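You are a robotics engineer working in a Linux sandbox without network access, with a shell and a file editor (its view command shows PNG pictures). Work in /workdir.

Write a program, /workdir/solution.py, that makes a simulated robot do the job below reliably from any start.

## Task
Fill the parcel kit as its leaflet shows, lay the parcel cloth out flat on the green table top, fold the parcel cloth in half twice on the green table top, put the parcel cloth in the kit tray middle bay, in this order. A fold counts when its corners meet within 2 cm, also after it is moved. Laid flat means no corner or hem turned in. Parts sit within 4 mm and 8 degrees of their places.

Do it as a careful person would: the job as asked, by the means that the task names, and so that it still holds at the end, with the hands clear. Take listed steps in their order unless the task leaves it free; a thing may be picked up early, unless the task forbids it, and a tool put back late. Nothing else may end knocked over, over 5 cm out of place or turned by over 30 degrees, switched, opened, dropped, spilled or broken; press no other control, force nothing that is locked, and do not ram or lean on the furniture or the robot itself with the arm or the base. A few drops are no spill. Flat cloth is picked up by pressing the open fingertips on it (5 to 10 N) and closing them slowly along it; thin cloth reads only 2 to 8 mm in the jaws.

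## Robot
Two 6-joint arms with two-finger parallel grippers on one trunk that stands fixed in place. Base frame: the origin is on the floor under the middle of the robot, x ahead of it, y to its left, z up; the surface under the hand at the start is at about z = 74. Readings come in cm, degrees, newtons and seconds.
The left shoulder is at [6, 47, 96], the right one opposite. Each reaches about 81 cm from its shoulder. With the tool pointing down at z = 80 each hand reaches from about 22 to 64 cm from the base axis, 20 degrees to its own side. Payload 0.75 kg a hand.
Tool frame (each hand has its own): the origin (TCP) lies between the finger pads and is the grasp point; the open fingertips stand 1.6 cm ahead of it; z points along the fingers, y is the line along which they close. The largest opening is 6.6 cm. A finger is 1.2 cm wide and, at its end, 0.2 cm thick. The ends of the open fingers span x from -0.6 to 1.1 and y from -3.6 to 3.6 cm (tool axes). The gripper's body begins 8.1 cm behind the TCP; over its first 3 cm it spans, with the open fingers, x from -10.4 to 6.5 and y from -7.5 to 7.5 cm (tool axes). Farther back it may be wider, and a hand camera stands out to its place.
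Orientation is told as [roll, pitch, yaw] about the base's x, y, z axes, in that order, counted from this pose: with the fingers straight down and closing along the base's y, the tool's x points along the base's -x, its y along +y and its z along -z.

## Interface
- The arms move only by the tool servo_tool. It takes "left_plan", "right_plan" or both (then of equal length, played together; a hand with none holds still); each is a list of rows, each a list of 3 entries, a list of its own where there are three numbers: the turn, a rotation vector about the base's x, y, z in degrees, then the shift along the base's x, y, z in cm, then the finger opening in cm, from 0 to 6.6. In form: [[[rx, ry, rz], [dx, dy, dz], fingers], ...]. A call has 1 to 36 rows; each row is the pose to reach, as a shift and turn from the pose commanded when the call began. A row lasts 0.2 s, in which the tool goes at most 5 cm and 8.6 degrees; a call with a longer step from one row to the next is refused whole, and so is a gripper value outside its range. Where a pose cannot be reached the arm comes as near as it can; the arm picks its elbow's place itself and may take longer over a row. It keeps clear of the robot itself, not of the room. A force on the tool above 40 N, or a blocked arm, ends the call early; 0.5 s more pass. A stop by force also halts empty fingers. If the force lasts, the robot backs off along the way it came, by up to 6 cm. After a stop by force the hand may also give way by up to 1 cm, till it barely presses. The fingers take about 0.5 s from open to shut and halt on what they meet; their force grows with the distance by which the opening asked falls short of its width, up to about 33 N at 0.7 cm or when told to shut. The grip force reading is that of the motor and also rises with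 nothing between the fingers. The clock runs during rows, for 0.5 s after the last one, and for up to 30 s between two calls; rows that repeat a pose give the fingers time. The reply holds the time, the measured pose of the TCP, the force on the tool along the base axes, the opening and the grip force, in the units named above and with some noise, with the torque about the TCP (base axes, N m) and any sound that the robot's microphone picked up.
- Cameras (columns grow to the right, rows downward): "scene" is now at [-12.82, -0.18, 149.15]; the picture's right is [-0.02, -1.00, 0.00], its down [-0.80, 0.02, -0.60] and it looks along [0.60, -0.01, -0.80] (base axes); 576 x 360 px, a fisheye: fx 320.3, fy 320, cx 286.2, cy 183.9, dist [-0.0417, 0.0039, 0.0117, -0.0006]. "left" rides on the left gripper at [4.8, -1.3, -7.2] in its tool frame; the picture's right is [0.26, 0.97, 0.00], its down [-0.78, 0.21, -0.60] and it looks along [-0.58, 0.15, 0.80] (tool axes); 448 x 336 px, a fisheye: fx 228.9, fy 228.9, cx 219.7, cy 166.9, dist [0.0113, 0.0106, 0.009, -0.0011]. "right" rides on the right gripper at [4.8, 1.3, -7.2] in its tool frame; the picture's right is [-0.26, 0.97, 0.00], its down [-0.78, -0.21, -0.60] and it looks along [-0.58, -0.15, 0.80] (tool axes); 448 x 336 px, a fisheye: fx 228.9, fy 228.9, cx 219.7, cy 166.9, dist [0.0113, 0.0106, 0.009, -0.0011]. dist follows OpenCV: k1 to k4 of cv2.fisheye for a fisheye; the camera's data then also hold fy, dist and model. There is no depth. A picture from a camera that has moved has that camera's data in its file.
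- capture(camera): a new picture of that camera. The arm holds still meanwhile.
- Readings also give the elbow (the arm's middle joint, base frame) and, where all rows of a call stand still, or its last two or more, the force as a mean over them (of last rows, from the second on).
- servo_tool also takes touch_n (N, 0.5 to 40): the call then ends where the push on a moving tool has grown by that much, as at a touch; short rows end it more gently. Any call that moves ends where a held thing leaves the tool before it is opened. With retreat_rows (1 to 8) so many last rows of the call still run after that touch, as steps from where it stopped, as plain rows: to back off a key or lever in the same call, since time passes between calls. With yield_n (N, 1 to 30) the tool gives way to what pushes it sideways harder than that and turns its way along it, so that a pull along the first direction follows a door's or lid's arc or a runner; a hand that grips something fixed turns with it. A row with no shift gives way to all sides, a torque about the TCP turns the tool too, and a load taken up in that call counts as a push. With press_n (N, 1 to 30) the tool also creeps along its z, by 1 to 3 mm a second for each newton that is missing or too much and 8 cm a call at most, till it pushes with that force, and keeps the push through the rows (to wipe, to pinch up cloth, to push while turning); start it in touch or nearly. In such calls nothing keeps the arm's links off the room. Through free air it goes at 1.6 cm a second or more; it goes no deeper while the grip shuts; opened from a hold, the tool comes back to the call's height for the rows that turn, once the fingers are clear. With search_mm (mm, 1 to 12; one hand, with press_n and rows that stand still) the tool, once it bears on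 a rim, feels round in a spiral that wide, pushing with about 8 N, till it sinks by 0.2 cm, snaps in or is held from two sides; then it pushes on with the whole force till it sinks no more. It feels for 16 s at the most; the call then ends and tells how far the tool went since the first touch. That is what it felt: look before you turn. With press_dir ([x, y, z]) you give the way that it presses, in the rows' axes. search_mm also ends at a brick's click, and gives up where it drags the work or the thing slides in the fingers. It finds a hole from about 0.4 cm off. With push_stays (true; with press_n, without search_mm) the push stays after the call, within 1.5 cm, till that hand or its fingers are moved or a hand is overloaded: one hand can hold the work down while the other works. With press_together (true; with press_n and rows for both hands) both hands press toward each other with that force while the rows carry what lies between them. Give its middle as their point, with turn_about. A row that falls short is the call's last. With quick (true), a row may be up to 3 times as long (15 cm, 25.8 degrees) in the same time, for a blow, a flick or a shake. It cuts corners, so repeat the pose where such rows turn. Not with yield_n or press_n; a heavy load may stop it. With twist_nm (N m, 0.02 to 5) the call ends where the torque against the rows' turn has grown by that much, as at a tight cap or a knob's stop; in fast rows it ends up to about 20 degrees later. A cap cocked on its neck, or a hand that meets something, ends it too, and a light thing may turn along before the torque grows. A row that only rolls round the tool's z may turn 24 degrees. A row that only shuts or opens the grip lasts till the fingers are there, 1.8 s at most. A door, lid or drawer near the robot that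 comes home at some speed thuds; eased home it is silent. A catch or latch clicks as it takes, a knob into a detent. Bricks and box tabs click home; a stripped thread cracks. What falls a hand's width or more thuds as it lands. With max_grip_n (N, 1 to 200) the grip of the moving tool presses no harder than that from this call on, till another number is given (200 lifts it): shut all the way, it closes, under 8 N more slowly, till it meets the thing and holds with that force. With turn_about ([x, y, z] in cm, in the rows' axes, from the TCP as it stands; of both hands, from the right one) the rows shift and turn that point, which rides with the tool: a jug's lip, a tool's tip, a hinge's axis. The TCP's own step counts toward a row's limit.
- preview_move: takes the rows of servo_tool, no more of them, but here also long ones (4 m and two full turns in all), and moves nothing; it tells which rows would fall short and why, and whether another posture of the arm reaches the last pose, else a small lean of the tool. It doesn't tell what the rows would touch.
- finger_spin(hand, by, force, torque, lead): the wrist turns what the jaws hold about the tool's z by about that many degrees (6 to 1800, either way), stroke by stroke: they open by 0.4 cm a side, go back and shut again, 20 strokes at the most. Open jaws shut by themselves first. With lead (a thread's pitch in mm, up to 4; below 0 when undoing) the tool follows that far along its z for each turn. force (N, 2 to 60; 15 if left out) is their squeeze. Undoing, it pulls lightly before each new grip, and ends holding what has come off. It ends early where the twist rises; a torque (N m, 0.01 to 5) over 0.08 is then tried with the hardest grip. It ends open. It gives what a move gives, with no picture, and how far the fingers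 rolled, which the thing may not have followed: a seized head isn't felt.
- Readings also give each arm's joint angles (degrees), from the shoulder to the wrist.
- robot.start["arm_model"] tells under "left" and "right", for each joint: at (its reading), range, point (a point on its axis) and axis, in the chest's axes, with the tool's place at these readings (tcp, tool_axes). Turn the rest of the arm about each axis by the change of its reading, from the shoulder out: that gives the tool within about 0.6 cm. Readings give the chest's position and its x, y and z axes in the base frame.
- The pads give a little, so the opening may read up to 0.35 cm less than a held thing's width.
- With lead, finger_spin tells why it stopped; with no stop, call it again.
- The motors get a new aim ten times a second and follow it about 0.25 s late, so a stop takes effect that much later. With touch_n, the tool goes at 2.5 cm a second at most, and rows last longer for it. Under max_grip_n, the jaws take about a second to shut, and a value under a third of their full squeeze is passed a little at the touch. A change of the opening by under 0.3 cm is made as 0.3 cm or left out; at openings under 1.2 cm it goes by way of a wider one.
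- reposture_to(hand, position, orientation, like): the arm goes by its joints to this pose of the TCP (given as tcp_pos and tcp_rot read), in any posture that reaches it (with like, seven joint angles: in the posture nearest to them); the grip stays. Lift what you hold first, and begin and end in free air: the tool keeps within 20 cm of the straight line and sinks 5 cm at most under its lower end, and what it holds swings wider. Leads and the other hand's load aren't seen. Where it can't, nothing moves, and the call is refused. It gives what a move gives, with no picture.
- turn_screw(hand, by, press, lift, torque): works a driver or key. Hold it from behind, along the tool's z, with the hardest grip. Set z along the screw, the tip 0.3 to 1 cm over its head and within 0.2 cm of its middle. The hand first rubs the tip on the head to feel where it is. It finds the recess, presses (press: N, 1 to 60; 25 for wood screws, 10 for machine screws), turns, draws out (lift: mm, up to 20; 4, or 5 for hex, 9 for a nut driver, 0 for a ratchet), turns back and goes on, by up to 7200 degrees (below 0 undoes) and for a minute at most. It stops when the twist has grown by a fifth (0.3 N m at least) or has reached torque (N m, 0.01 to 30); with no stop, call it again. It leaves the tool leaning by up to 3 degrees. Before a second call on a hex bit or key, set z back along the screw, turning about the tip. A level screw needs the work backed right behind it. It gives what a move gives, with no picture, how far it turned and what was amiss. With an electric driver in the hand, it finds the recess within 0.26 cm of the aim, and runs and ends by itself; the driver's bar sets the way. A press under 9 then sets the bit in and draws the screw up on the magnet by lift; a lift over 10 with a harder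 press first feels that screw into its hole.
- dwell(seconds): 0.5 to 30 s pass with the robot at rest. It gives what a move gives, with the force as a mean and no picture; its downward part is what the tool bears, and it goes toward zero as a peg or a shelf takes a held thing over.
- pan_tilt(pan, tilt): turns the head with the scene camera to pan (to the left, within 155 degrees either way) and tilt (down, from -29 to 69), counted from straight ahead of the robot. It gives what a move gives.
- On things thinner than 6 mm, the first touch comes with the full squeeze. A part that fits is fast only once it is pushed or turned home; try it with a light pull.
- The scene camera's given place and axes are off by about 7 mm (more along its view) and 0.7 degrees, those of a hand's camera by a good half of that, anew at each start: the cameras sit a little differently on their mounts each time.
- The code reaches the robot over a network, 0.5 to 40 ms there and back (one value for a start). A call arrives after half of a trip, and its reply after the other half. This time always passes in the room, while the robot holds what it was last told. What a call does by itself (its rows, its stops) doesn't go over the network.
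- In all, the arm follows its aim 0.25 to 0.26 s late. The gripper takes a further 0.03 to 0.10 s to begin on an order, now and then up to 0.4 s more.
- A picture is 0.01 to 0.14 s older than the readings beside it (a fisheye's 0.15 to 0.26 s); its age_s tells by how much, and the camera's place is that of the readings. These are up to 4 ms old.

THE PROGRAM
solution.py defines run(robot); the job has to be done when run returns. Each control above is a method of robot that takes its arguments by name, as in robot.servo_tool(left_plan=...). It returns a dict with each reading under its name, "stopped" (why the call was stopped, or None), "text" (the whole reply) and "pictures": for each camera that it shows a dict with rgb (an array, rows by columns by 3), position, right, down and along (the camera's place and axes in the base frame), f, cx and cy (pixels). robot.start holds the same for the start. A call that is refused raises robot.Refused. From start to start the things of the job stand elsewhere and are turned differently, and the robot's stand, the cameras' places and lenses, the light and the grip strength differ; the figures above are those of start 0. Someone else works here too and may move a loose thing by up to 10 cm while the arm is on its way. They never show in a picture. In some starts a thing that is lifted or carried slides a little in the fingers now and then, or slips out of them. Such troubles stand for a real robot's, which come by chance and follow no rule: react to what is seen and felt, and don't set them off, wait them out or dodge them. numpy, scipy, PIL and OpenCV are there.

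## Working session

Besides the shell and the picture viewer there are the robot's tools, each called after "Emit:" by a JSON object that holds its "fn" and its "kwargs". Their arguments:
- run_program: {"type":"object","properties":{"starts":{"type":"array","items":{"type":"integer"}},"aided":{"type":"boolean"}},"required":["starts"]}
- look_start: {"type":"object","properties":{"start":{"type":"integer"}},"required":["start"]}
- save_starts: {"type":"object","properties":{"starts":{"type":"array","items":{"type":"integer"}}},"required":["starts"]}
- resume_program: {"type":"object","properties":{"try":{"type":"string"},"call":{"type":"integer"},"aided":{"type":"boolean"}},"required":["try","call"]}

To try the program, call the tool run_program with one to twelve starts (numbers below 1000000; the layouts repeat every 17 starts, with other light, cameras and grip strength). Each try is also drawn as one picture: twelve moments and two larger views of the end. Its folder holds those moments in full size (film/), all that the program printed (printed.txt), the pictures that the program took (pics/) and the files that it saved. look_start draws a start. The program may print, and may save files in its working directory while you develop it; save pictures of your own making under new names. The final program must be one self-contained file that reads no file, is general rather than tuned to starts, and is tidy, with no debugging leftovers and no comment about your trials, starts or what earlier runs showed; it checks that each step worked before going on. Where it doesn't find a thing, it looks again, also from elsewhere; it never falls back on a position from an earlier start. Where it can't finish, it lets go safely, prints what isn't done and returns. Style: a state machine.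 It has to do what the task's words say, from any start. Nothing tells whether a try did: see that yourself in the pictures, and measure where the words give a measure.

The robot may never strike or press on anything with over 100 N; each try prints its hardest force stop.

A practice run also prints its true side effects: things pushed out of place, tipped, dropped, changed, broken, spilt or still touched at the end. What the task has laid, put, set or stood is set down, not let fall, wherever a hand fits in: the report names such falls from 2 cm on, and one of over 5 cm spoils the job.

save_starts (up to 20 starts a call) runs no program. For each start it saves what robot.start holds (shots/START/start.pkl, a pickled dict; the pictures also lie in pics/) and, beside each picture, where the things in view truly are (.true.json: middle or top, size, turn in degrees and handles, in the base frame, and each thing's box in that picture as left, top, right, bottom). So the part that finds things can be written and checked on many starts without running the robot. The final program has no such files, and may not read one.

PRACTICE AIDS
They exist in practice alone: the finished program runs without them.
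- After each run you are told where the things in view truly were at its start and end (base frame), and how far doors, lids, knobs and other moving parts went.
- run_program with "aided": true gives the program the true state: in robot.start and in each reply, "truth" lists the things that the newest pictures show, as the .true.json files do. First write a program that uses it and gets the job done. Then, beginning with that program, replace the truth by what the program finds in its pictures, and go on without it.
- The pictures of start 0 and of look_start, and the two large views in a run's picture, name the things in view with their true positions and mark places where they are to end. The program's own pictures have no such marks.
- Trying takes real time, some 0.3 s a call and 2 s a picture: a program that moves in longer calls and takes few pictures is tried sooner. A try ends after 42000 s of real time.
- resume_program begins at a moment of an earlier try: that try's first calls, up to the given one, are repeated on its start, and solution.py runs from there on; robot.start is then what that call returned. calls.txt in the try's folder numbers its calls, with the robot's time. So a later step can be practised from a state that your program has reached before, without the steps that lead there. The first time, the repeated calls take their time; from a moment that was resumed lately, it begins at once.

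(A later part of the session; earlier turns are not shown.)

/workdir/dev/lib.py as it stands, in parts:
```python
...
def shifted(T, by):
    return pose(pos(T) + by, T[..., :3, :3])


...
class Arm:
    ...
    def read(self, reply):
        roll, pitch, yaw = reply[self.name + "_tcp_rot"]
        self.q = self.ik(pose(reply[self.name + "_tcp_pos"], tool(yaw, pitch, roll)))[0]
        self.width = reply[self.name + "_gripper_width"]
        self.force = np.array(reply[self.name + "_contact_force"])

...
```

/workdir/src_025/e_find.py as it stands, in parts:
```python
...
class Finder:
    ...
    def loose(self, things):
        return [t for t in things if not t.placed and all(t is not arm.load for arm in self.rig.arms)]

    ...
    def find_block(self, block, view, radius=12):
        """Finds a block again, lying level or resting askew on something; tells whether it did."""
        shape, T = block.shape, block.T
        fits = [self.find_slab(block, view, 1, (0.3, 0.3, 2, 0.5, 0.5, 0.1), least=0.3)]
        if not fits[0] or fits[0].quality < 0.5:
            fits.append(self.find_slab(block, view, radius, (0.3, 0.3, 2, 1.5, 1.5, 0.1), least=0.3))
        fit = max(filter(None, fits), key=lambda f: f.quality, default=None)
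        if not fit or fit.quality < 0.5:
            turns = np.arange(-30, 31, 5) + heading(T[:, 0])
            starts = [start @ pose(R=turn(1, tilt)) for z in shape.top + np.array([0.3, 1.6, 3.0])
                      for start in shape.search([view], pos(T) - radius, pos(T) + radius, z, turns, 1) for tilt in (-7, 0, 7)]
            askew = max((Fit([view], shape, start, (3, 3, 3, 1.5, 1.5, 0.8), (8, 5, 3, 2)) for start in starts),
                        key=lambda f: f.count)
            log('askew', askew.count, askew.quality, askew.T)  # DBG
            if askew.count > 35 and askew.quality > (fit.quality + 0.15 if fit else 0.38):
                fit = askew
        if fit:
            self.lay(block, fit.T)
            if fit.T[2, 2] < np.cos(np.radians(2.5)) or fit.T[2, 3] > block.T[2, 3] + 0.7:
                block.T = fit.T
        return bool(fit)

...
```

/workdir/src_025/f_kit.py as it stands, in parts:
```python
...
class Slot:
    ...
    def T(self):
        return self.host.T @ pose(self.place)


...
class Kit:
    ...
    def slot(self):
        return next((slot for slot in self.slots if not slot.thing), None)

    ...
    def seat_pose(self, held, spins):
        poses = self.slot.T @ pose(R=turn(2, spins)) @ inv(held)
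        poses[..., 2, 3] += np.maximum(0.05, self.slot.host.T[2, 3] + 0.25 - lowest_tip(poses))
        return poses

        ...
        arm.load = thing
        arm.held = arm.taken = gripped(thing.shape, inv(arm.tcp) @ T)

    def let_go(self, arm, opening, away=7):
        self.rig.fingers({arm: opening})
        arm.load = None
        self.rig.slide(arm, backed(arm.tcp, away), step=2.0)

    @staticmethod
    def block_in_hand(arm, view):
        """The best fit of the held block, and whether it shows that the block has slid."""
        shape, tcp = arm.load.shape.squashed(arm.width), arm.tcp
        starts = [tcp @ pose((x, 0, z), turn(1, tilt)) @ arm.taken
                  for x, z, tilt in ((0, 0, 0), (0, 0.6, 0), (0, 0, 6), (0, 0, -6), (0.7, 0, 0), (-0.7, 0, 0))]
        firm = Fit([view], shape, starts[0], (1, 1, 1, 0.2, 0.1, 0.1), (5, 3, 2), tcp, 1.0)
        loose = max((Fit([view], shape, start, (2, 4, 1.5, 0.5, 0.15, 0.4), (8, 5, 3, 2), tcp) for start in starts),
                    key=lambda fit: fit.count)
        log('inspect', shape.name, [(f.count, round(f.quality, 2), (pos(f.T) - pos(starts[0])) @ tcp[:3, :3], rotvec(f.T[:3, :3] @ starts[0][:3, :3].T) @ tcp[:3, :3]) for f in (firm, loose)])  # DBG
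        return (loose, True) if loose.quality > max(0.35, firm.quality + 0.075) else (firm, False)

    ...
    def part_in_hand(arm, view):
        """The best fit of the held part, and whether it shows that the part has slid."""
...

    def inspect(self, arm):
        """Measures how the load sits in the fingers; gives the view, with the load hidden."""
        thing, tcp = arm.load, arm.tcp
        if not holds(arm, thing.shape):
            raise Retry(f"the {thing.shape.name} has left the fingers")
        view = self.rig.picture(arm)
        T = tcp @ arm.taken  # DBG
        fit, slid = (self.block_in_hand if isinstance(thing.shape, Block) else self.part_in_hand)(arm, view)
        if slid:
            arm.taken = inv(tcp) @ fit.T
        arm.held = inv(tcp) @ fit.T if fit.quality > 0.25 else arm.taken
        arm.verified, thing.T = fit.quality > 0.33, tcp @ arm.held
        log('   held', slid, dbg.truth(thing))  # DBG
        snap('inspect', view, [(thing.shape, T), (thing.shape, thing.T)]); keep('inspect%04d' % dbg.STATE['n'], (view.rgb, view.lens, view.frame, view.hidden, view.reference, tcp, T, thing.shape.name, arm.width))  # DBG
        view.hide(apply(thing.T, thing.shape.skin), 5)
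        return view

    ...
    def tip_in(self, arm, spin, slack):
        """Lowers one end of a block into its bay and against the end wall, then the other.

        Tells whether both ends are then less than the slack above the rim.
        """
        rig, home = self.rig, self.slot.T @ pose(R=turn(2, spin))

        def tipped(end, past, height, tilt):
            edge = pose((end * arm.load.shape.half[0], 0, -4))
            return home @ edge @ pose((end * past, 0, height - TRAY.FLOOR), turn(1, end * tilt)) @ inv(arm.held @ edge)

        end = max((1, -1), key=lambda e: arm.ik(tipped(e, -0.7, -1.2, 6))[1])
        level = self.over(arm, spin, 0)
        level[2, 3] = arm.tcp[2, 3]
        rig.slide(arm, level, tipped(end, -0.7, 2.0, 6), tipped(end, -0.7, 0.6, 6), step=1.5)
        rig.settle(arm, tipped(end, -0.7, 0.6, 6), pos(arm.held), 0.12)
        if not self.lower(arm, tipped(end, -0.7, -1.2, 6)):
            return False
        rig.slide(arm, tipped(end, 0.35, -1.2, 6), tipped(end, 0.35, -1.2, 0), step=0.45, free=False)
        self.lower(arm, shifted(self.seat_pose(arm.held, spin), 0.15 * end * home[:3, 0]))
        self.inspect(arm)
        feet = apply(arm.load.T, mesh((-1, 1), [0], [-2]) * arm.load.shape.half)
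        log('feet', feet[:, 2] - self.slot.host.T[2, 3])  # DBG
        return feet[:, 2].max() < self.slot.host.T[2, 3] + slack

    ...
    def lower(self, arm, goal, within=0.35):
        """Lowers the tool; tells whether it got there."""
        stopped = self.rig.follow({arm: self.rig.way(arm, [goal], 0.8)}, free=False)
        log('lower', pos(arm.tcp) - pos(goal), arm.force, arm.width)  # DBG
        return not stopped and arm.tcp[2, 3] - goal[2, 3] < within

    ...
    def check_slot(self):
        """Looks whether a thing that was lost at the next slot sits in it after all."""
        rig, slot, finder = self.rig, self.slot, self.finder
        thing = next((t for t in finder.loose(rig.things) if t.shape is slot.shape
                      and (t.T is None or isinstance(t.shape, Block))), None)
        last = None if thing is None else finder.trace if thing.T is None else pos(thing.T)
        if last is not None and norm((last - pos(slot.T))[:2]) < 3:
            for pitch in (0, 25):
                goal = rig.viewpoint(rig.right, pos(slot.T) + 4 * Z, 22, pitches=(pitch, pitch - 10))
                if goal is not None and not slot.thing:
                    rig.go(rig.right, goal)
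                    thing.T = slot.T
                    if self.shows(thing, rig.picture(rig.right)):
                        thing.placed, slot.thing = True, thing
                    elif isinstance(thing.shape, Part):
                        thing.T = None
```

```bash
cd /workdir; python3 - <<'E'
import re
p='src/f_kit.py'; s=open(p).read()
s=s.replace('''    @staticmethod
    def block_in_hand(arm, view):
        """The best fit of the held block, and whether it shows that the block has slid."""''','''    @staticmethod
    def block_in_hand(arm, view, jolted):
        """The best fit of the held block, and whether it shows that the block has slid."""''')
s=s.replace('''        return (loose, True) if loose.quality > max(0.35, firm.quality + 0.075) else (firm, False)''','''        return (loose, True) if loose.quality > max(0.35, firm.quality + (0 if jolted else 0.075)) else (firm, False)''')
s=s.replace('''    def inspect(self, arm):
        """Measures how the load''','''    def inspect(self, arm, jolted=False):
        """Measures how the load''')
s=s.replace('''        fit, slid = (self.block_in_hand if isinstance(thing.shape, Block) else self.part_in_hand)(arm, view)
''','''        fit, slid = self.block_in_hand(arm, view, jolted) if isinstance(thing.shape, Block) else self.part_in_hand(arm, view)
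''')
s=s.replace('''        Tells whether both ends are then less than the slack above the rim.''','''        Tells whether it went down freely, and both ends are then less than the slack above the rim.''')
s=s.replace('''        self.lower(arm, shifted(self.seat_pose(arm.held, spin), 0.15 * end * home[:3, 0]))
        self.inspect(arm)
''','''        down = self.lower(arm, shifted(self.seat_pose(arm.held, spin), 0.15 * end * home[:3, 0]), 0.42)
        self.inspect(arm, jolted=not down)
''')
s=s.replace('''        return feet[:, 2].max() < self.slot.host.T[2, 3] + slack''','''        return down and feet[:, 2].max() < self.slot.host.T[2, 3] + slack''')
s=s.replace('''                    elif isinstance(thing.shape, Part):
                        thing.T = None
''','''                    elif isinstance(thing.shape, Part):
                        thing.T = None
                    elif thing.T[2, 2] < 0.999:
                        return
''')
open(p,'w').write(s)
p='src/e_find.py'; s=open(p).read()
s=s.replace("        if not fit or fit.quality < 0.5:\n            turns","        if not fit or fit.quality < 0.62:\n            turns")
open(p,'w').write(s)
E
grep -h -B3 "\] shows True" runs/02[15]*/log.txt | grep "slab" | awk '{print $(NF-8), $(NF-7)}' | head -0; grep -h -B1 "\] shows True" runs/02[15]*/log.txt | grep "slab" | sed -E 's/.*slab (\w+) foam block ([0-9]+) ([0-9.]+).*/\1 \3/' | sort | tr '\n' ' '; echo; grep -h -B1 "\] spot .* foam" runs/02[15]*/log.txt | grep -E "slab|askew" | sed -E 's/.*(slab \w+|askew).* ([0-9]+) ([0-9.]+) P.*/\1 \3/' | sort | tr '\n' ' '
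```

```text
black 0.52 black 0.53 black 0.54 black 0.59 black 0.60 black 0.60 black 0.63 black 0.64 black 0.65 black 0.65 black 0.65 black 0.66 black 0.66 black 0.66 black 0.67 black 0.69 black 0.69 black 0.70 black 0.70 black 0.73 black 0.73 black 0.74 black 0.75 black 0.77 pink 0.60 pink 0.61 pink 0.63 pink 0.65 pink 0.66 pink 0.67 pink 0.68 pink 0.68 pink 0.70 pink 0.71 pink 0.72 pink 0.73 pink 0.73 pink 0.73 pink 0.73 pink 0.73 pink 0.74 pink 0.74 pink 0.74 pink 0.75 pink 0.75 pink 0.77 pink 0.77 pink 0.80 
askew 0.41 askew 0.49 askew 0.69 slab black 0.52 slab black 0.52 slab black 0.53 slab black 0.54 slab black 0.56 slab black 0.56 slab black 0.57 slab black 0.61 slab black 0.62 slab black 0.62 slab black 0.63 slab black 0.63 slab black 0.64 slab black 0.64 slab black 0.64 slab black 0.65 slab black 0.65 slab black 0.68 slab black 0.69 slab black 0.69 slab black 0.69 slab black 0.69 slab black 0.71 slab black 0.72 slab black 0.74 slab black 0.74 slab black 0.78 slab pink 0.54 slab pink 0.57 slab pink 0.58 slab pink 0.58 slab pink 0.59 slab pink 0.65 slab pink 0.67 slab pink 0.68 slab pink 0.71 slab pink 0.71 slab pink 0.72 slab pink 0.73 slab pink 0.73 slab pink 0.73 slab pink 0.74 slab pink 0.74 slab pink 0.75 slab pink 0.75 slab pink 0.75 slab pink 0.75 slab pink 0.75 slab pink 0.76 slab pink 0.76 slab pink 0.78 slab pink 0.79 slab pink 0.79 
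```

```bash
cd /workdir; cat src/g_cloth.py
```

```text
# ---------------------------------------------------------------- handling cloth

PLY = 0.1
LEANS = np.array([np.zeros(3)] + [angle * axis for angle in (12, 24, 36, 48) for axis in ring(12)])
LEANED = np.array([rot(lean) for lean in LEANS])


def trailing(end, away, length, drag, slack=0.0):
    """Stops that lay hanging cloth down so that it trails from just short of end in the direction away.

    It hangs taut all the way, so its tail is dragged a little; any slack is piled up halfway along.
    """
    laid, dragged, piled = np.array([[-0.12, 0.04, 0.16, 0.33, 0.55, 0.78, 0.92], [0, 0.25, 0.6, 0.7, 0.8, 0.9, 0.97],
                                     [1, 1, 1, 1, 0, 0, 0]])[..., None]
    length -= slack
    return (end + (length * (1 - laid.clip(0)) ** 1.7 + drag * (1 - dragged)) * away
            + (length * (1 - laid) + slack * piled + 0.7) * Z)


def grazing(tips, length, run):
    """Stops that sweep hanging cloth ahead over the table, from so far before the place for its tips, and then lay it down."""
    ahead = np.r_[-run, 2.5 - run, np.array([0.11, 0.47, 0.77, 0.93, 1]) * (length + 0.5)]
    heights = np.r_[length + 5.2, length + 2.8, np.array([0.84, 0.6, 0.3, 0.1, 0]) * length + 0.7]
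    return tips + ahead[:, None] * X + heights[:, None] * Z


def upright_yaw(T):
    return heading(swing(T[:3, 2], -Z) @ T[:3, 1]) - 90


def contact(T):
    """The point of the shut fingertips that bears on the table at this pose, in the tool's axes."""
    return PAD - 0.85 * np.clip(T[..., 2, :1] / 0.2, -1, 1) * X


class Grab:
    """A pinch: the open fingertips stand about a point, and close along a heading, give or take the slack.

    The cloth is then taken through the stops, with the hand's spins about the vertical; a stop is a
    place for the fingertips in the air, or another grab on the table.
    """

    def __init__(self, point, closing, opening, slack=0):
        self.point, self.closing, self.opening, self.slack = point, closing, opening, slack
        self.draw, self.stops, self.spins = np.zeros(3), (), ()
        self.widths = (0.12, OPEN)

    def attitudes(self, yaw):
        """The orientations of the tool that serve at this yaw, and their costs."""
        pitches = np.arange(-48, 49, 4)
        return tool(yaw, pitches), (pitches / 28) ** 2

    def shutting(self, T, share):
        """The tool's pose when the fingers have shut by this share, if it stood at T with them open."""
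        return T

    def opening_out(self, T, share):
        """The tool's pose when the fingers have opened by this share, if it stood at T with them shut."""
        return shifted(T, -0.9 * share * self.draw)

    def vary(self, width):
        """Changes the grab after it has ended at a wrong width; tells how far that moves the shut fingers."""
        self.opening = min(self.opening + 0.4, OPEN)
        return np.zeros(3)

    @classmethod
    def skid(cls, points, closings, opening, slack=0):
        """A grab that is not shut, but slides on the table through these points."""
        grab, *stops = (cls(point, closing, opening, slack=slack) for point, closing in zip(points, closings))
        grab.stops, grab.spins = stops, np.array(closings[1:]) - closings[0]
        return grab


class Touch(Grab):
    """Fingertips that only bear on a point, so that the hand may lean any way."""

    def attitudes(self, yaw):
        return LEANED @ tool(yaw), (norm(LEANS) / 30) ** 2


class Ear:
    """A corner whose edges run along and across."""

    def __init__(self, tip, along, across):
        self.tip, self.axes = tip, np.array([along, across])


class Shove(Grab):
    """A pinch at an edge: the outer finger sets out so far inside an ear's edges, and shoves it to the inner one.

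    That one stands still, higher by the thickness of the cloth under it; the hand moves on by its draw.
    """

    def __init__(self, ear, margins, opening, thickness, widths=(0.12, OPEN)):
        self.along, self.across = ear.axes
        super().__init__(ear.tip + margins @ ear.axes + opening / 2 * self.along, heading(self.along), opening)
        self.draw, self.thickness, self.widths = opening / 2 * self.along, thickness, widths

    def heel(self, slope):
        return rot(np.degrees(slope) * np.cross(self.along, Z))

    def attitudes(self, yaw):
        R, costs = super().attitudes(yaw)
        return self.heel(self.thickness / self.opening) @ R, costs

    def fingertip(self, T, opening):
        """Where the outer fingertip bears; for an opening below zero, the inner one."""
        return apply(T, contact(T) - opening / 2 * np.sign(T[:3, 1] @ self.along) * Y)

    def rocked(self, T, opening, slope, place):
        """The pose that is steeper than T by this slope, and has that fingertip at this place."""
        return pose(place, self.heel(slope)) @ shifted(T, -self.fingertip(T, opening))

    def shutting(self, T, share):
        opening = max(self.opening * (1 - share), 2 * self.thickness)
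        slope = min(self.thickness * np.interp(share, (0, 0.6), (0.9, 1.35)) / opening, 0.24)
        return self.rocked(T, opening, slope - self.thickness / self.opening,
                           self.fingertip(T, self.opening) + (self.opening - opening) * self.along)

    def vary(self, width):
        wider, shift = (-0.5, -0.5 * self.along) if width > self.widths[1] else (0.3, 0.6 * self.across)
        self.opening = min(self.opening + wider, OPEN)
        self.draw = self.opening / 2 * self.along
        return shift


class Hands:
    """Pinches cloth with one hand or both, carries it and lays it down."""

    def __init__(self, rig, cloth):
        self.rig, self.cloth = rig, cloth

    @property
    def holding(self):
        return [arm for arm in self.rig.arms if arm.grip == 0 and not arm.load and arm.width > 0.07]

    # ------------------------------------------------------------ planning

    def stances(self, arm, stop, yaw):
        """Poses and costs at a stop, for a hand that comes with about this yaw."""
        if isinstance(stop, Grab):
            _, poses, costs = zip(*self.footings(arm, stop, yaw + wrap(stop.closing + 90 - yaw, 180)))
            return np.concatenate(poses), np.concatenate(costs)
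        R = LEANED @ tool(yaw)
        poses = pose(stop - R @ PAD, R)
        return poses, (norm(LEANS) / 30) ** 2 + self.rig.effort(arm, poses, poses, 1.5, [self.cloth])

    def footings(self, arm, grab, yaw):
        """For each yaw about this one: that yaw, and poses and costs for the shut fingers."""
        for off in range(-grab.slack, grab.slack + 1, 15):
            R, costs = grab.attitudes(yaw + off)
            poses = pose(grab.point, R) @ pose(-contact(R))
            poses[:, 2, 3] += grab.point[2] - lowest_tip(poses, grab.opening)
            efforts = self.rig.effort(arm, poses, shifted(poses, 5 * Z), grab.opening, [self.cloth])
            if grab.draw.any():
                poses = shifted(poses, grab.draw)
                efforts = np.maximum(efforts, self.rig.effort(arm, poses, poses, 1.5, [self.cloth]))
            yield yaw + off, poses, costs + (off / 25) ** 2 + efforts

    def pinches(self, arm, grab):
        return [entry for flip in (-90, 90) for entry in self.footings(arm, grab, grab.closing + flip)
                if np.isfinite(entry[2]).any()]

    def ease(self, arm, grab):
        return min((costs.min() for _, _, costs in self.pinches(arm, grab)), default=np.inf)

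    def courses(self, arm, grab):
        """For each yaw at which the hand can pinch: the poses and costs at the pinch and at each stop."""
        for yaw, poses, costs in self.pinches(arm, grab):
            course = [(poses, costs)]
            for stop, spin in zip(grab.stops, grab.spins):
                course.append(self.stances(arm, stop, yaw + spin))
                if not np.isfinite(course[-1][1]).any():
                    break
            else:
                yield course

    def together(self, choices, before):
        """The cheapest cost and poses, one of each hand's choices, that keep the hands apart."""
        ranked = []
        for arm, (poses, costs) in choices.items():
            if before:
                jumps = np.abs(arm.ik(poses)[0] - arm.ik(before[arm])[0]).max(1)
                costs = np.where(jumps < 150, costs + norm(poses[:, :3, 2] - before[arm][:3, 2]), np.inf)
            best = np.argsort(costs)[:min(28, np.isfinite(costs).sum())]
            centres, radii = arm.balls(poses[best], 2.5)
            ranked.append([(costs[k], poses[k], (own, radii)) for k, own in zip(best, centres)])
        for entries in sorted(itertools.product(*ranked), key=lambda entries: sum(e[0] for e in entries)):
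            if len(entries) == 1 or apart(entries[0][2], entries[1][2]) > 2.0:
                return sum(e[0] for e in entries), {arm: e[1] for arm, e in zip(choices, entries)}
        return np.inf, None

    def plan(self, grabs):
        """The cost, and the hands' poses at the pinch and at each stop."""
        def least(courses):
            return sum(costs.min() * (0.2 if k else 1) for course in courses for k, (_, costs) in enumerate(course))

        best = (np.inf, None)
        options = itertools.product(*(list(self.courses(arm, grab)) for arm, grab in grabs.items()))
        for courses in sorted(options, key=least)[:25]:
            total, plan = 0, []
            for choices in zip(*courses):
                if max(total, least(courses)) < best[0]:
                    cost, poses = self.together(dict(zip(grabs, choices)), plan and plan[-1])
                    total += cost * (0.2 if plan else 1)
                    plan.append(poses)
            if len(plan) == len(courses[0]) and total < best[0]:
                best = (total, plan)
        return best

    def onward(self, stops):
        """The poses that take the hands on through these stops; None if there are none."""
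        plan = [{arm: arm.tcp for arm in stops}]
        for own in zip(*stops.values()):
            choices = {arm: self.stances(arm, stop, upright_yaw(arm.tcp)) for arm, stop in zip(stops, own)}
            plan.append(self.together(choices, plan[-1])[1])
            if not plan[-1]:
                return None
        return plan[1:]

    # ------------------------------------------------------------ moving

    def staging(self, arm, T, away):
        """A pose in free air, farther from the other hand, from which the tool glides to T."""
        poses = np.array([shifted(T, 1.5 * away + back * unit(arm.shoulder - pos(T)) + up * Z)
                          for back, up in ((5, 3), (5, 8), (2.5, 8), (0, 8))] + [T])
        ways = np.array([shifted(T, share * (pos(poses) - pos(T))) for share in (1, 0.7, 0.4)])
        gaps = self.rig.clearance(arm, ways.reshape(-1, 4, 4), alone=True).reshape(3, -1) + [[0], [0.5], [1]]
        return poses[np.where(arm.ik(poses)[1] > 0, np.minimum(gaps.min(0), 2.0), -np.inf).argmax()]

    def hover(self, poses, openings):
        """Brings the hands over these poses, and parks a hand that has none."""
        for arm, opening in openings.items():
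            arm.grip = opening
        above = {arm: shifted(T, 5 * Z) for arm, T in poses.items()}
        goals = {arm: arm.park for arm in self.rig.arms if norm(pos(arm.tcp) - pos(arm.park)) > 3} | above
        crowded = len(above) == 2 and apart(*(arm.balls(T, OPEN) for arm, T in above.items())) < 7
        if crowded:
            middle = np.mean([pos(T) for T in above.values()], 0)
            goals = {arm: self.staging(arm, T, unit(pos(T) - middle)) for arm, T in above.items()}
        self.rig.go_all(goals)
        if crowded:
            self.rig.glide({arm: [T] for arm, T in above.items()})

    def press(self, poses, force):
        """Presses the fingertips down at these poses; gives the poses at which they bear."""
        def push(poses):
            self.rig.must({arm: np.array([arm.pressing(arm.ik(T)[0], share * force) for share in (0, 0.4, 0.8, 1)])
                           for arm, T in poses.items()}, free=False, cloth="pressed")

        self.rig.glide({arm: [shifted(T, 0.3 * Z)] for arm, T in poses.items()}, 0.6, free=False, cloth="held")
        push(poses)
        gaps = {arm: arm.tcp[2, 3] - T[2, 3] for arm, T in poses.items()}
        others = {arm: shifted(poses[arm], (gap - 0.1 * (gap > 0)) * Z) for arm, gap in gaps.items() if abs(gap - 0.05) > 0.25}
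        if others:
            push(others)
        log('pressed', [(pos(a.tcp) - pos(T), a.force, a.tcp[2, 1] * 57, a.tcp[2, 0] * 57) for a, T in poses.items()])  # DBG
        return poses | others

    def stroke(self, poses, ways, openings, force):
        """Presses the fingertips down and takes them along their ways, while they slowly go to these openings."""
        poses = self.press(poses, force)
        rows = int(max(abs(openings[arm] - arm.width) for arm in poses) / 0.35) + 1
        paths = {arm: np.array([arm.pressing(arm.ik(ways[arm](T, share))[0], force)
                                for share in np.linspace(0, 1, rows + 1)[1:]]) for arm, T in poses.items()}
        self.rig.must(paths, free=False, openings=openings, cloth="pressed", max_grip_n=200)
        log('stroked', [(pos(a.tcp) - pos(ways[a](T, 1)), a.force, a.width) for a, T in poses.items()])  # DBG

    def level(self, shoves, poses):
        """Feels for the table with the outer fingers and for the cloth with the inner ones; gives the poses at which both bear."""
        felt = {arm: [] for arm in poses}
        for side in (1, -1):
            openings = {arm: side * arm.width for arm in poses}
            self.press({arm: shoves[arm].rocked(T, openings[arm], 0.09 * side, shoves[arm].fingertip(T, openings[arm]))
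                        for arm, T in poses.items()}, 5)
            for arm, T in poses.items():
                felt[arm].append((shoves[arm].fingertip(arm.tcp, openings[arm]) - shoves[arm].fingertip(T, openings[arm]))[2])
        log('level', [(a.name, shoves[a].thickness, 'table', felt[a][0], 'rise', shoves[a].thickness + felt[a][1] - felt[a][0]) for a in poses])  # DBG
        return {arm: shoves[arm].rocked(poses[arm], arm.width, np.clip(inner - outer, -0.25, 0.25) / arm.width,
                                        shoves[arm].fingertip(poses[arm], arm.width) + outer * Z)
                for arm, (outer, inner) in felt.items()}

    def drag(self, plan, force):
        """Presses the fingertips on the cloth at the plan's first poses, and slides it along through the others."""
        self.press(plan[0], force)
        for before, poses in zip(plan, plan[1:]):
            self.rig.glide({arm: [shifted(T, (arm.tcp - before[arm])[2, 3] * Z)] for arm, T in poses.items()},
                           1.8, force, free=False, cloth="pressed")
            log('dragged', [(pos(a.tcp) - pos(T), a.force, np.degrees(np.arccos(-T[2, 2]))) for a, T in poses.items()])  # DBG
        self.lift(plan[0], 7)

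    def lift(self, arms, height):
        """Raises the fingertips to this height, whether or not the pleats stay in them."""
        self.rig.glide({arm: [shifted(arm.tcp, (TABLE + height - lowest_tip(arm.tcp)) * Z)] for arm in arms},
                       0.9, free=False, cloth="held")

    def take(self, grabs, poses):
        """Pinches until each hand holds cloth as thick as its grab is to catch."""
        for attempt in range(4):
            starts = {arm: shifted(T, -grabs[arm].draw) for arm, T in poses.items()}
            self.rig.glide({arm: [shifted(T, Z)] for arm, T in starts.items()})
            if all(isinstance(grab, Shove) for grab in grabs.values()):
                starts = self.level(grabs, starts)
            self.stroke(starts, {arm: grabs[arm].shutting for arm in poses}, dict.fromkeys(poses, 0), 9 + attempt)
            self.lift(poses, 2.0)
            log('lifted', attempt, [(a.name, grabs[a].opening, a.width) for a in poses]); dbg.shots(self, 'pinched')  # DBG
            poses = {arm: T for arm, T in poses.items() if arm.width < 0.07
                     or attempt < 2 and not grabs[arm].widths[0] <= arm.width <= grabs[arm].widths[1]}
            if not poses:
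                return
            widths = {arm: arm.width for arm in poses}
            if any(grabs[arm].draw.any() for arm in poses):
                self.undo(grabs, poses)
            poses = {arm: shifted(T, grabs[arm].vary(widths[arm])) for arm, T in poses.items()}
            self.rig.fingers({arm: grabs[arm].opening for arm in poses})
        raise Retry("a pinch caught no cloth")

    def carry(self, plan, step=2.0, free=False):
        if not plan:
            raise Retry("the hands cannot carry the cloth that way")
        self.rig.glide({arm: [poses[arm] for poses in plan] for arm in plan[0]}, step, free=free, cloth="held")
        if len(self.holding) < len(plan[0]):
            raise Retry("the cloth has left the fingers")

    def stretch(self, poses):
        """Draws the hands apart along y until the cloth holds them back; tells how far apart they are then."""
        (left, right), lags = self.rig.arms, []
        for _ in range(22):
            poses = {left: shifted(poses[left], 0.8 * Y), right: shifted(poses[right], -0.8 * Y)}
            self.carry([poses], 1.0)
            span = norm(apply(left.tcp, PAD) - apply(right.tcp, PAD))
            lags.append((poses[left] - poses[right] - left.tcp + right.tcp)[1, 3])
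            if lags[-1] > min(lags) + 0.8 or span > 41:
                break
        log('stretch', span, lags)  # DBG
        return span

    def undo(self, grabs, poses):
        """Opens the fingers while they press, which smooths the cloth between them."""
        self.stroke(poses, {arm: grabs[arm].opening_out for arm in poses}, {arm: grabs[arm].opening for arm in poses}, 6)
        self.lift(poses, 1.8)

    def lay(self, grabs, plan):
        """Carries the cloth along the plan, undoes the pinches at its end, and draws the hands back."""
        self.carry(plan and plan[:-1] + [{arm: shifted(T, up * Z) for arm, T in plan[-1].items()} for up in (2.4, 0.9)], 1.7)
        dbg.shots(self, 'landing')  # DBG
        self.undo(grabs, plan[-1])
        self.rig.glide({arm: [shifted(arm.tcp, 7 * Z)] for arm in grabs})

    def loosen(self, arms, opening, move, way_out):
        """Opens the fingers a little while the hands make a small move, and draws them out of the cloth."""
        self.rig.glide({arm: [shifted(arm.tcp, move)] for arm in arms}, norm(move) / 4, free=False, cloth="held",
                       openings=dict.fromkeys(arms, opening))
        self.rig.glide({arm: [shifted(arm.tcp, way_out + onward) for onward in (0, 6 * Z + 2 * unit(arm.shoulder - pos(arm.tcp)))]
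                        for arm in arms}, 1.2, free=False, cloth="held")

    def wipe(self, arm, shove, T):
        """Smooths an ear outward: the inner finger pins the cloth while the other sweeps over it."""
        self.rig.glide({arm: [shifted(T, 3.5 * Z)]}, 1.5, openings={arm: 0.9})
        self.stroke({arm: T}, {arm: shove.opening_out}, {arm: OPEN}, 5)
        self.lift([arm], 8)

    def release(self, arms):
        self.rig.fingers({arm: 4.0 for arm in arms}, step=1.5)
        self.rig.glide({arm: [shifted(arm.tcp, 2 * Z), shifted(arm.tcp, 9 * Z)] for arm in arms}, 1.8)
```

```bash
cd /workdir; sed -n 1,330p src/h_cloth.py
```

```text
# ---------------------------------------------------------------- laying out, folding and stowing the cloth

class Cloth:
    """Spreads the cloth by its corners, folds it twice, and lays it in the tray.

    It is folded from far to near, then from right to left, so its four corners end at the near left.
    """

    SIZES = ((SHORT, LONG), (LONG, SHORT / 2), (LONG / 2, SHORT / 2))
    DUTIES = ("the cloth is not laid flat", "its first fold is not made", "its second fold is not made",
              "it is not in the middle bay")

    def __init__(self, rig, finder):
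        self.rig, self.finder = rig, finder
        self.hands = Hands(rig, finder.cloth)
        self.outline = self.expected = self.tail = self.pinched = self.closed = None
        self.spans, self.remedies, self.areas = [], [], []
        self.rounds = self.diagonal = self.folds = self.slides = self.stage = 0

    @property
    def board(self):
        """Where the leaflet begins, behind the place for the cloth."""
        return apply(self.finder.leaflet.T, [[0, -LEAFLET.WIDTH / 2, 0], [0, 8, 0]])[:, 0].min()

    @property
    def wall(self):
        """Where the tray begins, to the right of the place for the cloth."""
        return apply(self.finder.tray.T, TRAY.pieces()[0])[:, 1].max()

    @property
    def place(self):
        """Where the middle of the flat cloth is to lie."""
        front = self.finder.front
        near = np.clip(front + 0.45 * (self.board - front - SHORT), front + 0.4, max(23, front + 3))
        return on_table((near + SHORT / 2, max(9.3, self.wall + 26)))

    # ------------------------------------------------------------ looking

    def picture(self, arm=None):
        view = self.rig.picture(arm)
        for thing in (self.finder.leaflet, self.finder.tray):
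            for piece in thing.shape.pieces():
                view.hide(apply(thing.T, piece), 2)
        dbg.view(self, view)  # DBG
        return view

    def seen(self, *views):
        return Outline(views, self.finder.front, right=min(-48, self.finder.tray.T[1, 3] - 14))

    def expect(self, middle, one, other):
        """Notes a rectangle as the place where the cloth should now be."""
        shares = mesh(*[np.linspace(-0.54, 0.54, 7)] * 2)
        points = (middle + shares[np.abs(shares).max(1) > 0.5] @ (one, other))[:, :2]
        self.expected = np.maximum(points, (self.finder.front + 0.8, -np.inf))

    def look(self):
        """Looks at the cloth from both sides, and again wherever its border was hidden."""
        rig, finder = self.rig, self.finder
        points, self.expected = self.expected, None
        for arm in rig.arms:
            arm.grip = OPEN
        if points is None:
            rig.park(*rig.arms)
            finder.overview()
            points = self.seen(self.picture()).rim[::10]
        middle, views = points.mean(0), []
        wanted = {arm: points[np.sign(arm.shoulder[1]) * (points - middle)[:, 1] > -3] for arm in rig.arms}
        for distance in (36, 30, 38):
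            goals = {arm: rig.viewpoint(arm, on_table((own.min(0) + own.max(0)) / 2), distance,
                                        pitches=(-15, -30, -45, 0), points=on_table(own)) for arm, own in wanted.items()}
            goals = {arm: T for arm, T in goals.items() if T is not None}
            crowded = len(goals) == 2 and apart(*(arm.balls(T, OPEN) for arm, T in goals.items())) < 4
            for group in [{arm: T} for arm, T in goals.items()] if crowded else [goals]:
                rig.go_all(({rig.other(arm): rig.other(arm).park for arm in group} if crowded else {}) | group)
                views += [self.picture(arm) for arm in group]
            scene = self.picture()
            self.outline = self.seen(scene, *views)
            hidden = self.outline.rim[~self.outline.sure]
            if len(hidden) < 12:
                break
            hidden = hidden[norm(hidden - hidden[len(hidden) // 2]) < 15]
            wanted = {min(rig.arms, key=lambda arm: norm(arm.shoulder[:2] - hidden.mean(0))): hidden}
        finder.cloth.shape, finder.cloth.T = Heap(self.outline.chart, self.outline.mask), np.eye(4)
        dbg.outline(self, [scene] + views)  # DBG

    def approach(self, grabs, poses):
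        """Brings the hands over their pinches, makes sure that the cloth still lies as it did, and gives their views."""
        self.hands.hover({arm: shifted(T, -grabs[arm].draw) for arm, T in poses.items()},
                         {arm: grab.opening for arm, grab in grabs.items()})
        views = {arm: self.picture(arm) for arm in grabs}
        inner = on_table(self.outline.chart.xy[cv2.erode(np.uint8(self.outline.mask), np.ones((7, 7))) > 0], 0.15)
        gone = Outline.STEP ** 2 * max((view.sees(inner) & (sample(view.covered(), view.pixel(inner)) < 0.2)).sum()
                                       for view in views.values())
        log('gone', gone)  # DBG
        if gone > 15:
            raise Retry("the cloth has been moved")
        return views

    def locate(self, ear, reach, views):
        """Moves an ear's tip to where the first view that shows them has its outermost edges meet, if that is within reach."""
        for view in views:
            try:
                now = Outline([view], self.finder.front, ear.tip)
            except Retry:
                continue
            rim = (on_table(now.rim) - ear.tip) @ ear.axes.T
            near = rim[now.sure & (norm(rim - rim[rim.sum(1).argmin()]) < 4.5)]
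            if len(near) > 20 and np.ptp(near, axis=0).min() > 1.5:
                tip = np.percentile(near, 10, axis=0)
                log('locate', view.arm and view.arm.name, ear.tip[:2], tip, len(near), norm(near - tip).min(), (ear.tip + tip @ ear.axes)[:2])  # DBG
                if norm(tip) < reach and norm(near - tip).min() < 1.8:
                    ear.tip = ear.tip + tip @ ear.axes
                    return tip @ ear.axes
        log('locate: not found', ear.tip[:2])  # DBG
        return np.zeros(3)

    def inspect(self):
        """Tells the step that the cloth is ready for."""
        self.look()
        leeway = np.clip((len(self.remedies) - 4) / 8, 0, 1)
        margins = ((1.3, 1.3 + 0.7 * leeway, 1.2 + 0.4 * leeway, 1.1 + 0.8 * leeway), (2.4, 3.5, 2.5), (2.8, 3.5, 2.5))
        fault = self.outline.fault(self.SIZES[self.folds], *margins[self.folds])
        fault = dbg.verdict(self, fault)  # DBG
        if not fault:
            self.stage = self.folds + 1
            return ("fold", "fold over", "stow")[self.folds]
        print(f"the cloth is not {'folded well' if self.folds else 'flat'} yet: {fault}")
        self.folds = self.slides = self.stage = 0
        self.remedies.append(self.remedy())
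        return self.remedies[-1]

    def remedy(self):
        """The next step towards a flat cloth: its diagonals are pulled for as long as that gains something."""
        self.areas.append(self.outline.area / LONG / SHORT)
        if not self.remedies:
            return "draw out"
        pulls = len(list(itertools.takewhile(lambda step: step == "pull", self.remedies[::-1])))
        gaining = pulls < 4 or pulls < 7 and self.areas[-1] > max(self.areas[-4:-2], default=0) + 0.02
        log('frame', self.outline.frame(), self.areas[-1])  # DBG
        return "pull" if gaining and self.areas[-1] > 0.45 and self.outline.frame()[0] < 10 else "spread"

    # ------------------------------------------------------------ spreading

    def draw_out(self):
        """Drags the heap's near lobes apart and towards the robot, which bares the corners that lie in them."""
        hands, points = self.hands, self.outline.chart.xy[self.outline.mask]
        for kind, near, aside in itertools.product((Grab, Touch), (max(29, self.finder.front + 9), 34), (0, -4)):
            ends = on_table((near, max(5 + aside, self.wall + 24))) + np.outer((1, -1), 17 * Y)
            grabs = {}
            for arm, outward, end in zip(self.rig.arms, (150, -127), ends):
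                reach = points @ turn(2, outward)[:2, 0]
                start = on_table(points[reach > reach.max() - 3].mean(0))
                way = start + np.array([(0, 0, 0), (0.15, 0.35, 0), (0.35, 0.7, 0), (0.65, 0.92, 0), (1, 1, 0)]) * (end - start)
                grabs[arm] = kind.skid(way, heading(way - arm.shoulder) + 90, 1.8, 30)
            cost, plan = hands.plan(grabs)
            log('draw way', [g.point[:2] for g in grabs.values()], ends[:, :2].tolist(), cost)  # DBG
            if plan:
                self.approach(grabs, plan[0])
                hands.drag(plan, 7)
                self.expect(ends.mean(0) + 11 * X, 28 * X, 38 * Y)
                return "inspect"
        return "spread"

    def taut(self, indices, scores, middle, axes, inset):
        """The ways of two fingertips that stand so far inside opposite corners, and draw them to their places."""
        outline, starts, ends = self.outline, [], []
        for k in (self.diagonal, self.diagonal + 2):
            back = inset + 1.2 * (scores[k] < 0.2)
            starts.append(outline.foothold(indices[k] + (-1) ** k * int(back / outline.STEP), inset))
            back = np.sqrt(max(norm(starts[-1][:2] - outline.rim[indices[k]]) ** 2 - inset ** 2, inset ** 2))
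            ends.append(middle + (((-1, -1), (1, -1), (1, 1), (-1, 1))[k]
                                  * (np.array((LONG, SHORT)) * 0.518 - (back, inset))) @ axes)
        shares, (first, last) = np.linspace(0, 1, 4), ((a - b) / 2 for a, b in (starts, ends))
        halves = (turn(2, shares * wrap(heading(last) - heading(first))) @ unit(first)
                  * np.linspace(norm(first), norm(last), 4)[:, None])
        middles = np.linspace(np.mean(starts, 0), np.mean(ends, 0), 4)
        return sorted((middles + halves, middles - halves), key=lambda way: -way[:, 1].sum())

    def pull(self):
        """Presses the fingertips on two opposite corners, and draws the diagonal between them taut."""
        hands, (_, indices, scores) = self.hands, self.outline.frame()
        tips = on_table(self.outline.rim[indices])
        yaw = heading((-1, 1, 1, -1) @ tips)
        axes = turn(2, yaw + np.clip(wrap(90 - yaw, 180), -40, 40)).T[:2]
        self.diagonal = {"draw out": 0, "pull": 1 - self.diagonal}.get(self.remedies[-2], norm(tips[:2] - tips[2:]).argmin())
        for inset, aside in itertools.product((1.6, 2.6, 3.6), (0, -2.5, 2.5)):
            ways = self.taut(indices, scores, self.place + aside * Y, axes, inset)
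            grabs = {arm: Touch.skid(way, np.full(4, heading(way.mean(0) - arm.shoulder) + 90), 0, 15)
                     for arm, way in zip(self.rig.arms, ways)}
            cost, plan = hands.plan(grabs)
            log('pull way', self.diagonal, inset, aside, [way[[0, -1], :2].tolist() for way in ways], cost, plan and [list(plan[k].values()) for k in (0, -1)])  # DBG
            if plan:
                self.approach(grabs, plan[0])
                hands.drag(plan, 6)
                dbg.status('pulled')  # DBG
                self.tail = None
                self.expect(self.place + aside * Y, LONG * axes[0], SHORT * axes[1])
                return "inspect"
        self.remedies.append("spread")
        return "spread"

    def pairs(self):
        """Pairs of corners, the most promising first: those that look most like the ends of a long hem."""
        found, last = [], np.array(self.spans[-2:])
        short = 0.25 if self.spans and last[-1] < 32.5 else 1.0 if len(last) == 2 and (abs(last - 36) < 4).all() else 0.6
        for a, b in itertools.combinations(self.outline.corners()[:7], 2):
            share, angle = self.outline.between(a.point, b.point), abs(wrap(a.inward - b.inward))
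            adjacent, long = expit(28 * (0.39 - share)), expit(60 * share - 0.06 * angle - 10)
            value = 0.1 + adjacent * (long + short * (1 - long))
            for corner in (a, b):
                value *= np.interp(corner.score, (0, 0.1, 0.2, 0.4, 0.55), (0.3, 0.45, 0.7, 1.1, 1.25))
                if self.tail is not None and (corner.point - self.outline.middle) @ self.tail > 4:
                    value *= 1.25
            if self.tail is not None and last[-1] >= 40:
                value *= 1 if sum(norm(self.pinched - corner.point).min() < 8 for corner in (a, b)) == 1 else 0.1
            if 17 < norm(b.point - a.point) < LONG + 2.5:
                found.append((value, a, b))
        return sorted(found, key=lambda entry: -entry[0])

    @staticmethod
    def corner_grab(corner):
        return Grab(corner.point + 2.3 * turn(2, corner.inward)[:, 0], corner.inward + 90, 4.4,
                    slack=30 if corner.score > 0.2 else 45)

    def lift_plan(self, corners):
        """The grabs that bring two corners up side by side, and to which side the cloth will trail from them."""
        left, right = self.rig.arms
        grabs = {arm: self.corner_grab(corner) for arm, corner in corners.items()}
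        line, middle = grabs[left].point - grabs[right].point, (grabs[left].point + grabs[right].point) / 2
        body = sum(c.score * turn(2, c.inward)[:, 0] for c in corners.values()) + 0.02 * (self.outline.middle - middle)
        sense, swivel = np.sign(np.cross(body, line)[2]), wrap(90 - heading(line))
        shares = np.array([0, 0.33, 0.66, 1])
        centres = middle + shares[:, None] * (on_table((36, 6)) - middle) + (7 + 25 * shares[:, None]) * Z
        for arm, side in ((left, 1), (right, -1)):
            spin = np.clip(wrap(90 - 90 * sense - 45 * side * sense - corners[arm].inward - swivel), -50, 50)
            grabs[arm].stops = [*(centres + side * 0.46 * turn(2, shares * swivel) @ line),
                                on_table((35 - 12 * sense, 9 + 18 * side), 1)]
            grabs[arm].spins = np.r_[shares, 1] * (swivel + spin)
        return grabs, sense

    def choose(self):
        """The best pair of corners that the hands can take: grabs, plan and side; None if there is none."""
        left, right = self.rig.arms
        pairs, ease, options = self.pairs(), {}, []
        least = 0.18 if norm(self.outline.middle - on_table((36, 5))) > 13 else 0
        for value, a, b in pairs:
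            for corners in ({left: a, right: b}, {left: b, right: a}):
                for key in corners.items():
                    if key not in ease:
                        ease[key] = self.hands.ease(key[0], self.corner_grab(key[1]))
                if unit(corners[left].point - corners[right].point)[1] > -0.45 and value > least * pairs[0][0]:
                    options.append((sum(ease[key] for key in corners.items()) / 6 - np.log(value), corners))
        for cost, corners in sorted(options, key=lambda entry: entry[0])[:6]:
            if np.isfinite(cost):
                grabs, sense = self.lift_plan(corners)
                effort, plan = self.hands.plan(grabs)
                log('pair', cost, effort, sense, [(a.name, c.point[:2], c.inward, c.score) for a, c in corners.items()])  # DBG
                if plan:
                    return grabs, plan, sense
        return None

    def hang(self, tips):
        """How far the cloth hangs down between the hands."""
        view, drops = self.picture(), np.arange(45, 15, -0.5)
        points = np.linspace(*tips, 15)[:, None] - drops[:, None] * Z
        covered = (sample(view.covered(), view.pixel(points)) * view.sees(points)).mean(0) > 0.25
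        log('hang', drops[covered.argmax()], covered.any())  # DBG
        return np.clip(drops[covered.argmax()] - 1 if covered.any() else SHORT - 3, 24, LONG - 3)

    def spread(self):
        """Lifts two corners, stretches the cloth between them and lays it down trailing."""
        hands = self.hands
        self.rounds += 1
        choice = self.choose()
        if not choice or self.rounds % 8 == 0:
            return "fetch"
        grabs, plan, sense = choice
        self.approach(grabs, plan[0])
        hands.take(grabs, plan[0])
        self.finder.cloth.T = None
        hands.carry(plan[1:-1], 2.5)
        self.lay_out(hands.stretch(plan[-2]), sense)
        return "inspect"

    def lay_out(self, span, sense):
        """Lays down the cloth that hangs between the hands, trailing from them along x with this sense."""
        rig, hands, front = self.rig, self.hands, self.finder.front
        sides = dict(zip(rig.arms, (Y, -Y)))
        length = SHORT - 3 if span < 40 else 23.0
        if span <= 32.5:
            hands.carry(hands.onward({arm: [on_table((35, 4), 44) + span / 2 * side] for arm, side in sides.items()}), 2.5)
            length = self.hang([apply(arm.tcp, PAD) for arm in rig.arms])
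        depth = min(length + 3, SHORT)
        least = front + (1.3 if front < 20 else 2.5)
        near = np.clip(self.board - SHORT - 4.4, least, max(23, least)) + (SHORT - depth) / 2
        drag = np.clip(self.board - 0.5 - near - depth if sense > 0 else near - 17.8, 2.0, 5)
        for smoothing, back, aside in itertools.product((True, False), (0, 1.5, 3.5), (0, -2.5, 3)):
            middle = on_table((near + depth / 2, max(9.3 if span > 32.5 else 6, self.wall + 8 + span / 2) + aside))
            end = middle - sense * (depth / 2 - 3 - back) * X
            way = trailing(end, sense * X, length, drag, length + 3 - depth)
            way = way if smoothing else np.vstack([way, end + 0.8 * Z])
            landings = {arm: Grab(end + span / 2 * side, upright_yaw(arm.tcp) + 90, 4.6, slack=30)
                        for arm, side in sides.items() if smoothing}
            plan = hands.onward({arm: [*(way + span / 2 * side), *([landings[arm]] if smoothing else [])]
                                 for arm, side in sides.items()})
            if plan:
                break
        log('lay', span, sense, near, length, smoothing, back, aside, plan and list(plan[-1].values()))  # DBG
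        if landings:
            hands.lay(landings, plan)
        else:
            hands.carry(plan)
            hands.release(rig.arms)
        self.tail, self.pinched = sense * X, end + np.outer((0.5, -0.5), span * Y)
        self.spans.append(span)
        self.expect(middle, X * depth, Y * max(span + 6, 34))

    def fetch(self):
        """Brings the cloth within reach of both hands, or shakes it up, by taking it with one."""
        hands, options = self.hands, []
        middle, shake = self.outline.middle, self.rounds % 8 == 0
        for corner, arm in itertools.product(self.outline.corners()[:7], self.rig.arms):
            grab = self.corner_grab(corner)
            lead = unit(on_table((36, 3)) - middle)
            end = on_table((36, 3), 1) + 9 * lead
            grab.stops = [grab.point + 6 * Z, *([on_table((33, 3 - 8 * arm.sign), 44)] * shake), end + 6 * Z, end]
            grab.spins = np.zeros(len(grab.stops))
            options.append((hands.ease(arm, grab) / 3 - 3 * unit(corner.point - middle) @ lead - corner.score, arm, grab))
        for _, arm, grab in sorted(options, key=lambda entry: entry[0])[:6]:
            plan = hands.plan({arm: grab})[1]
```

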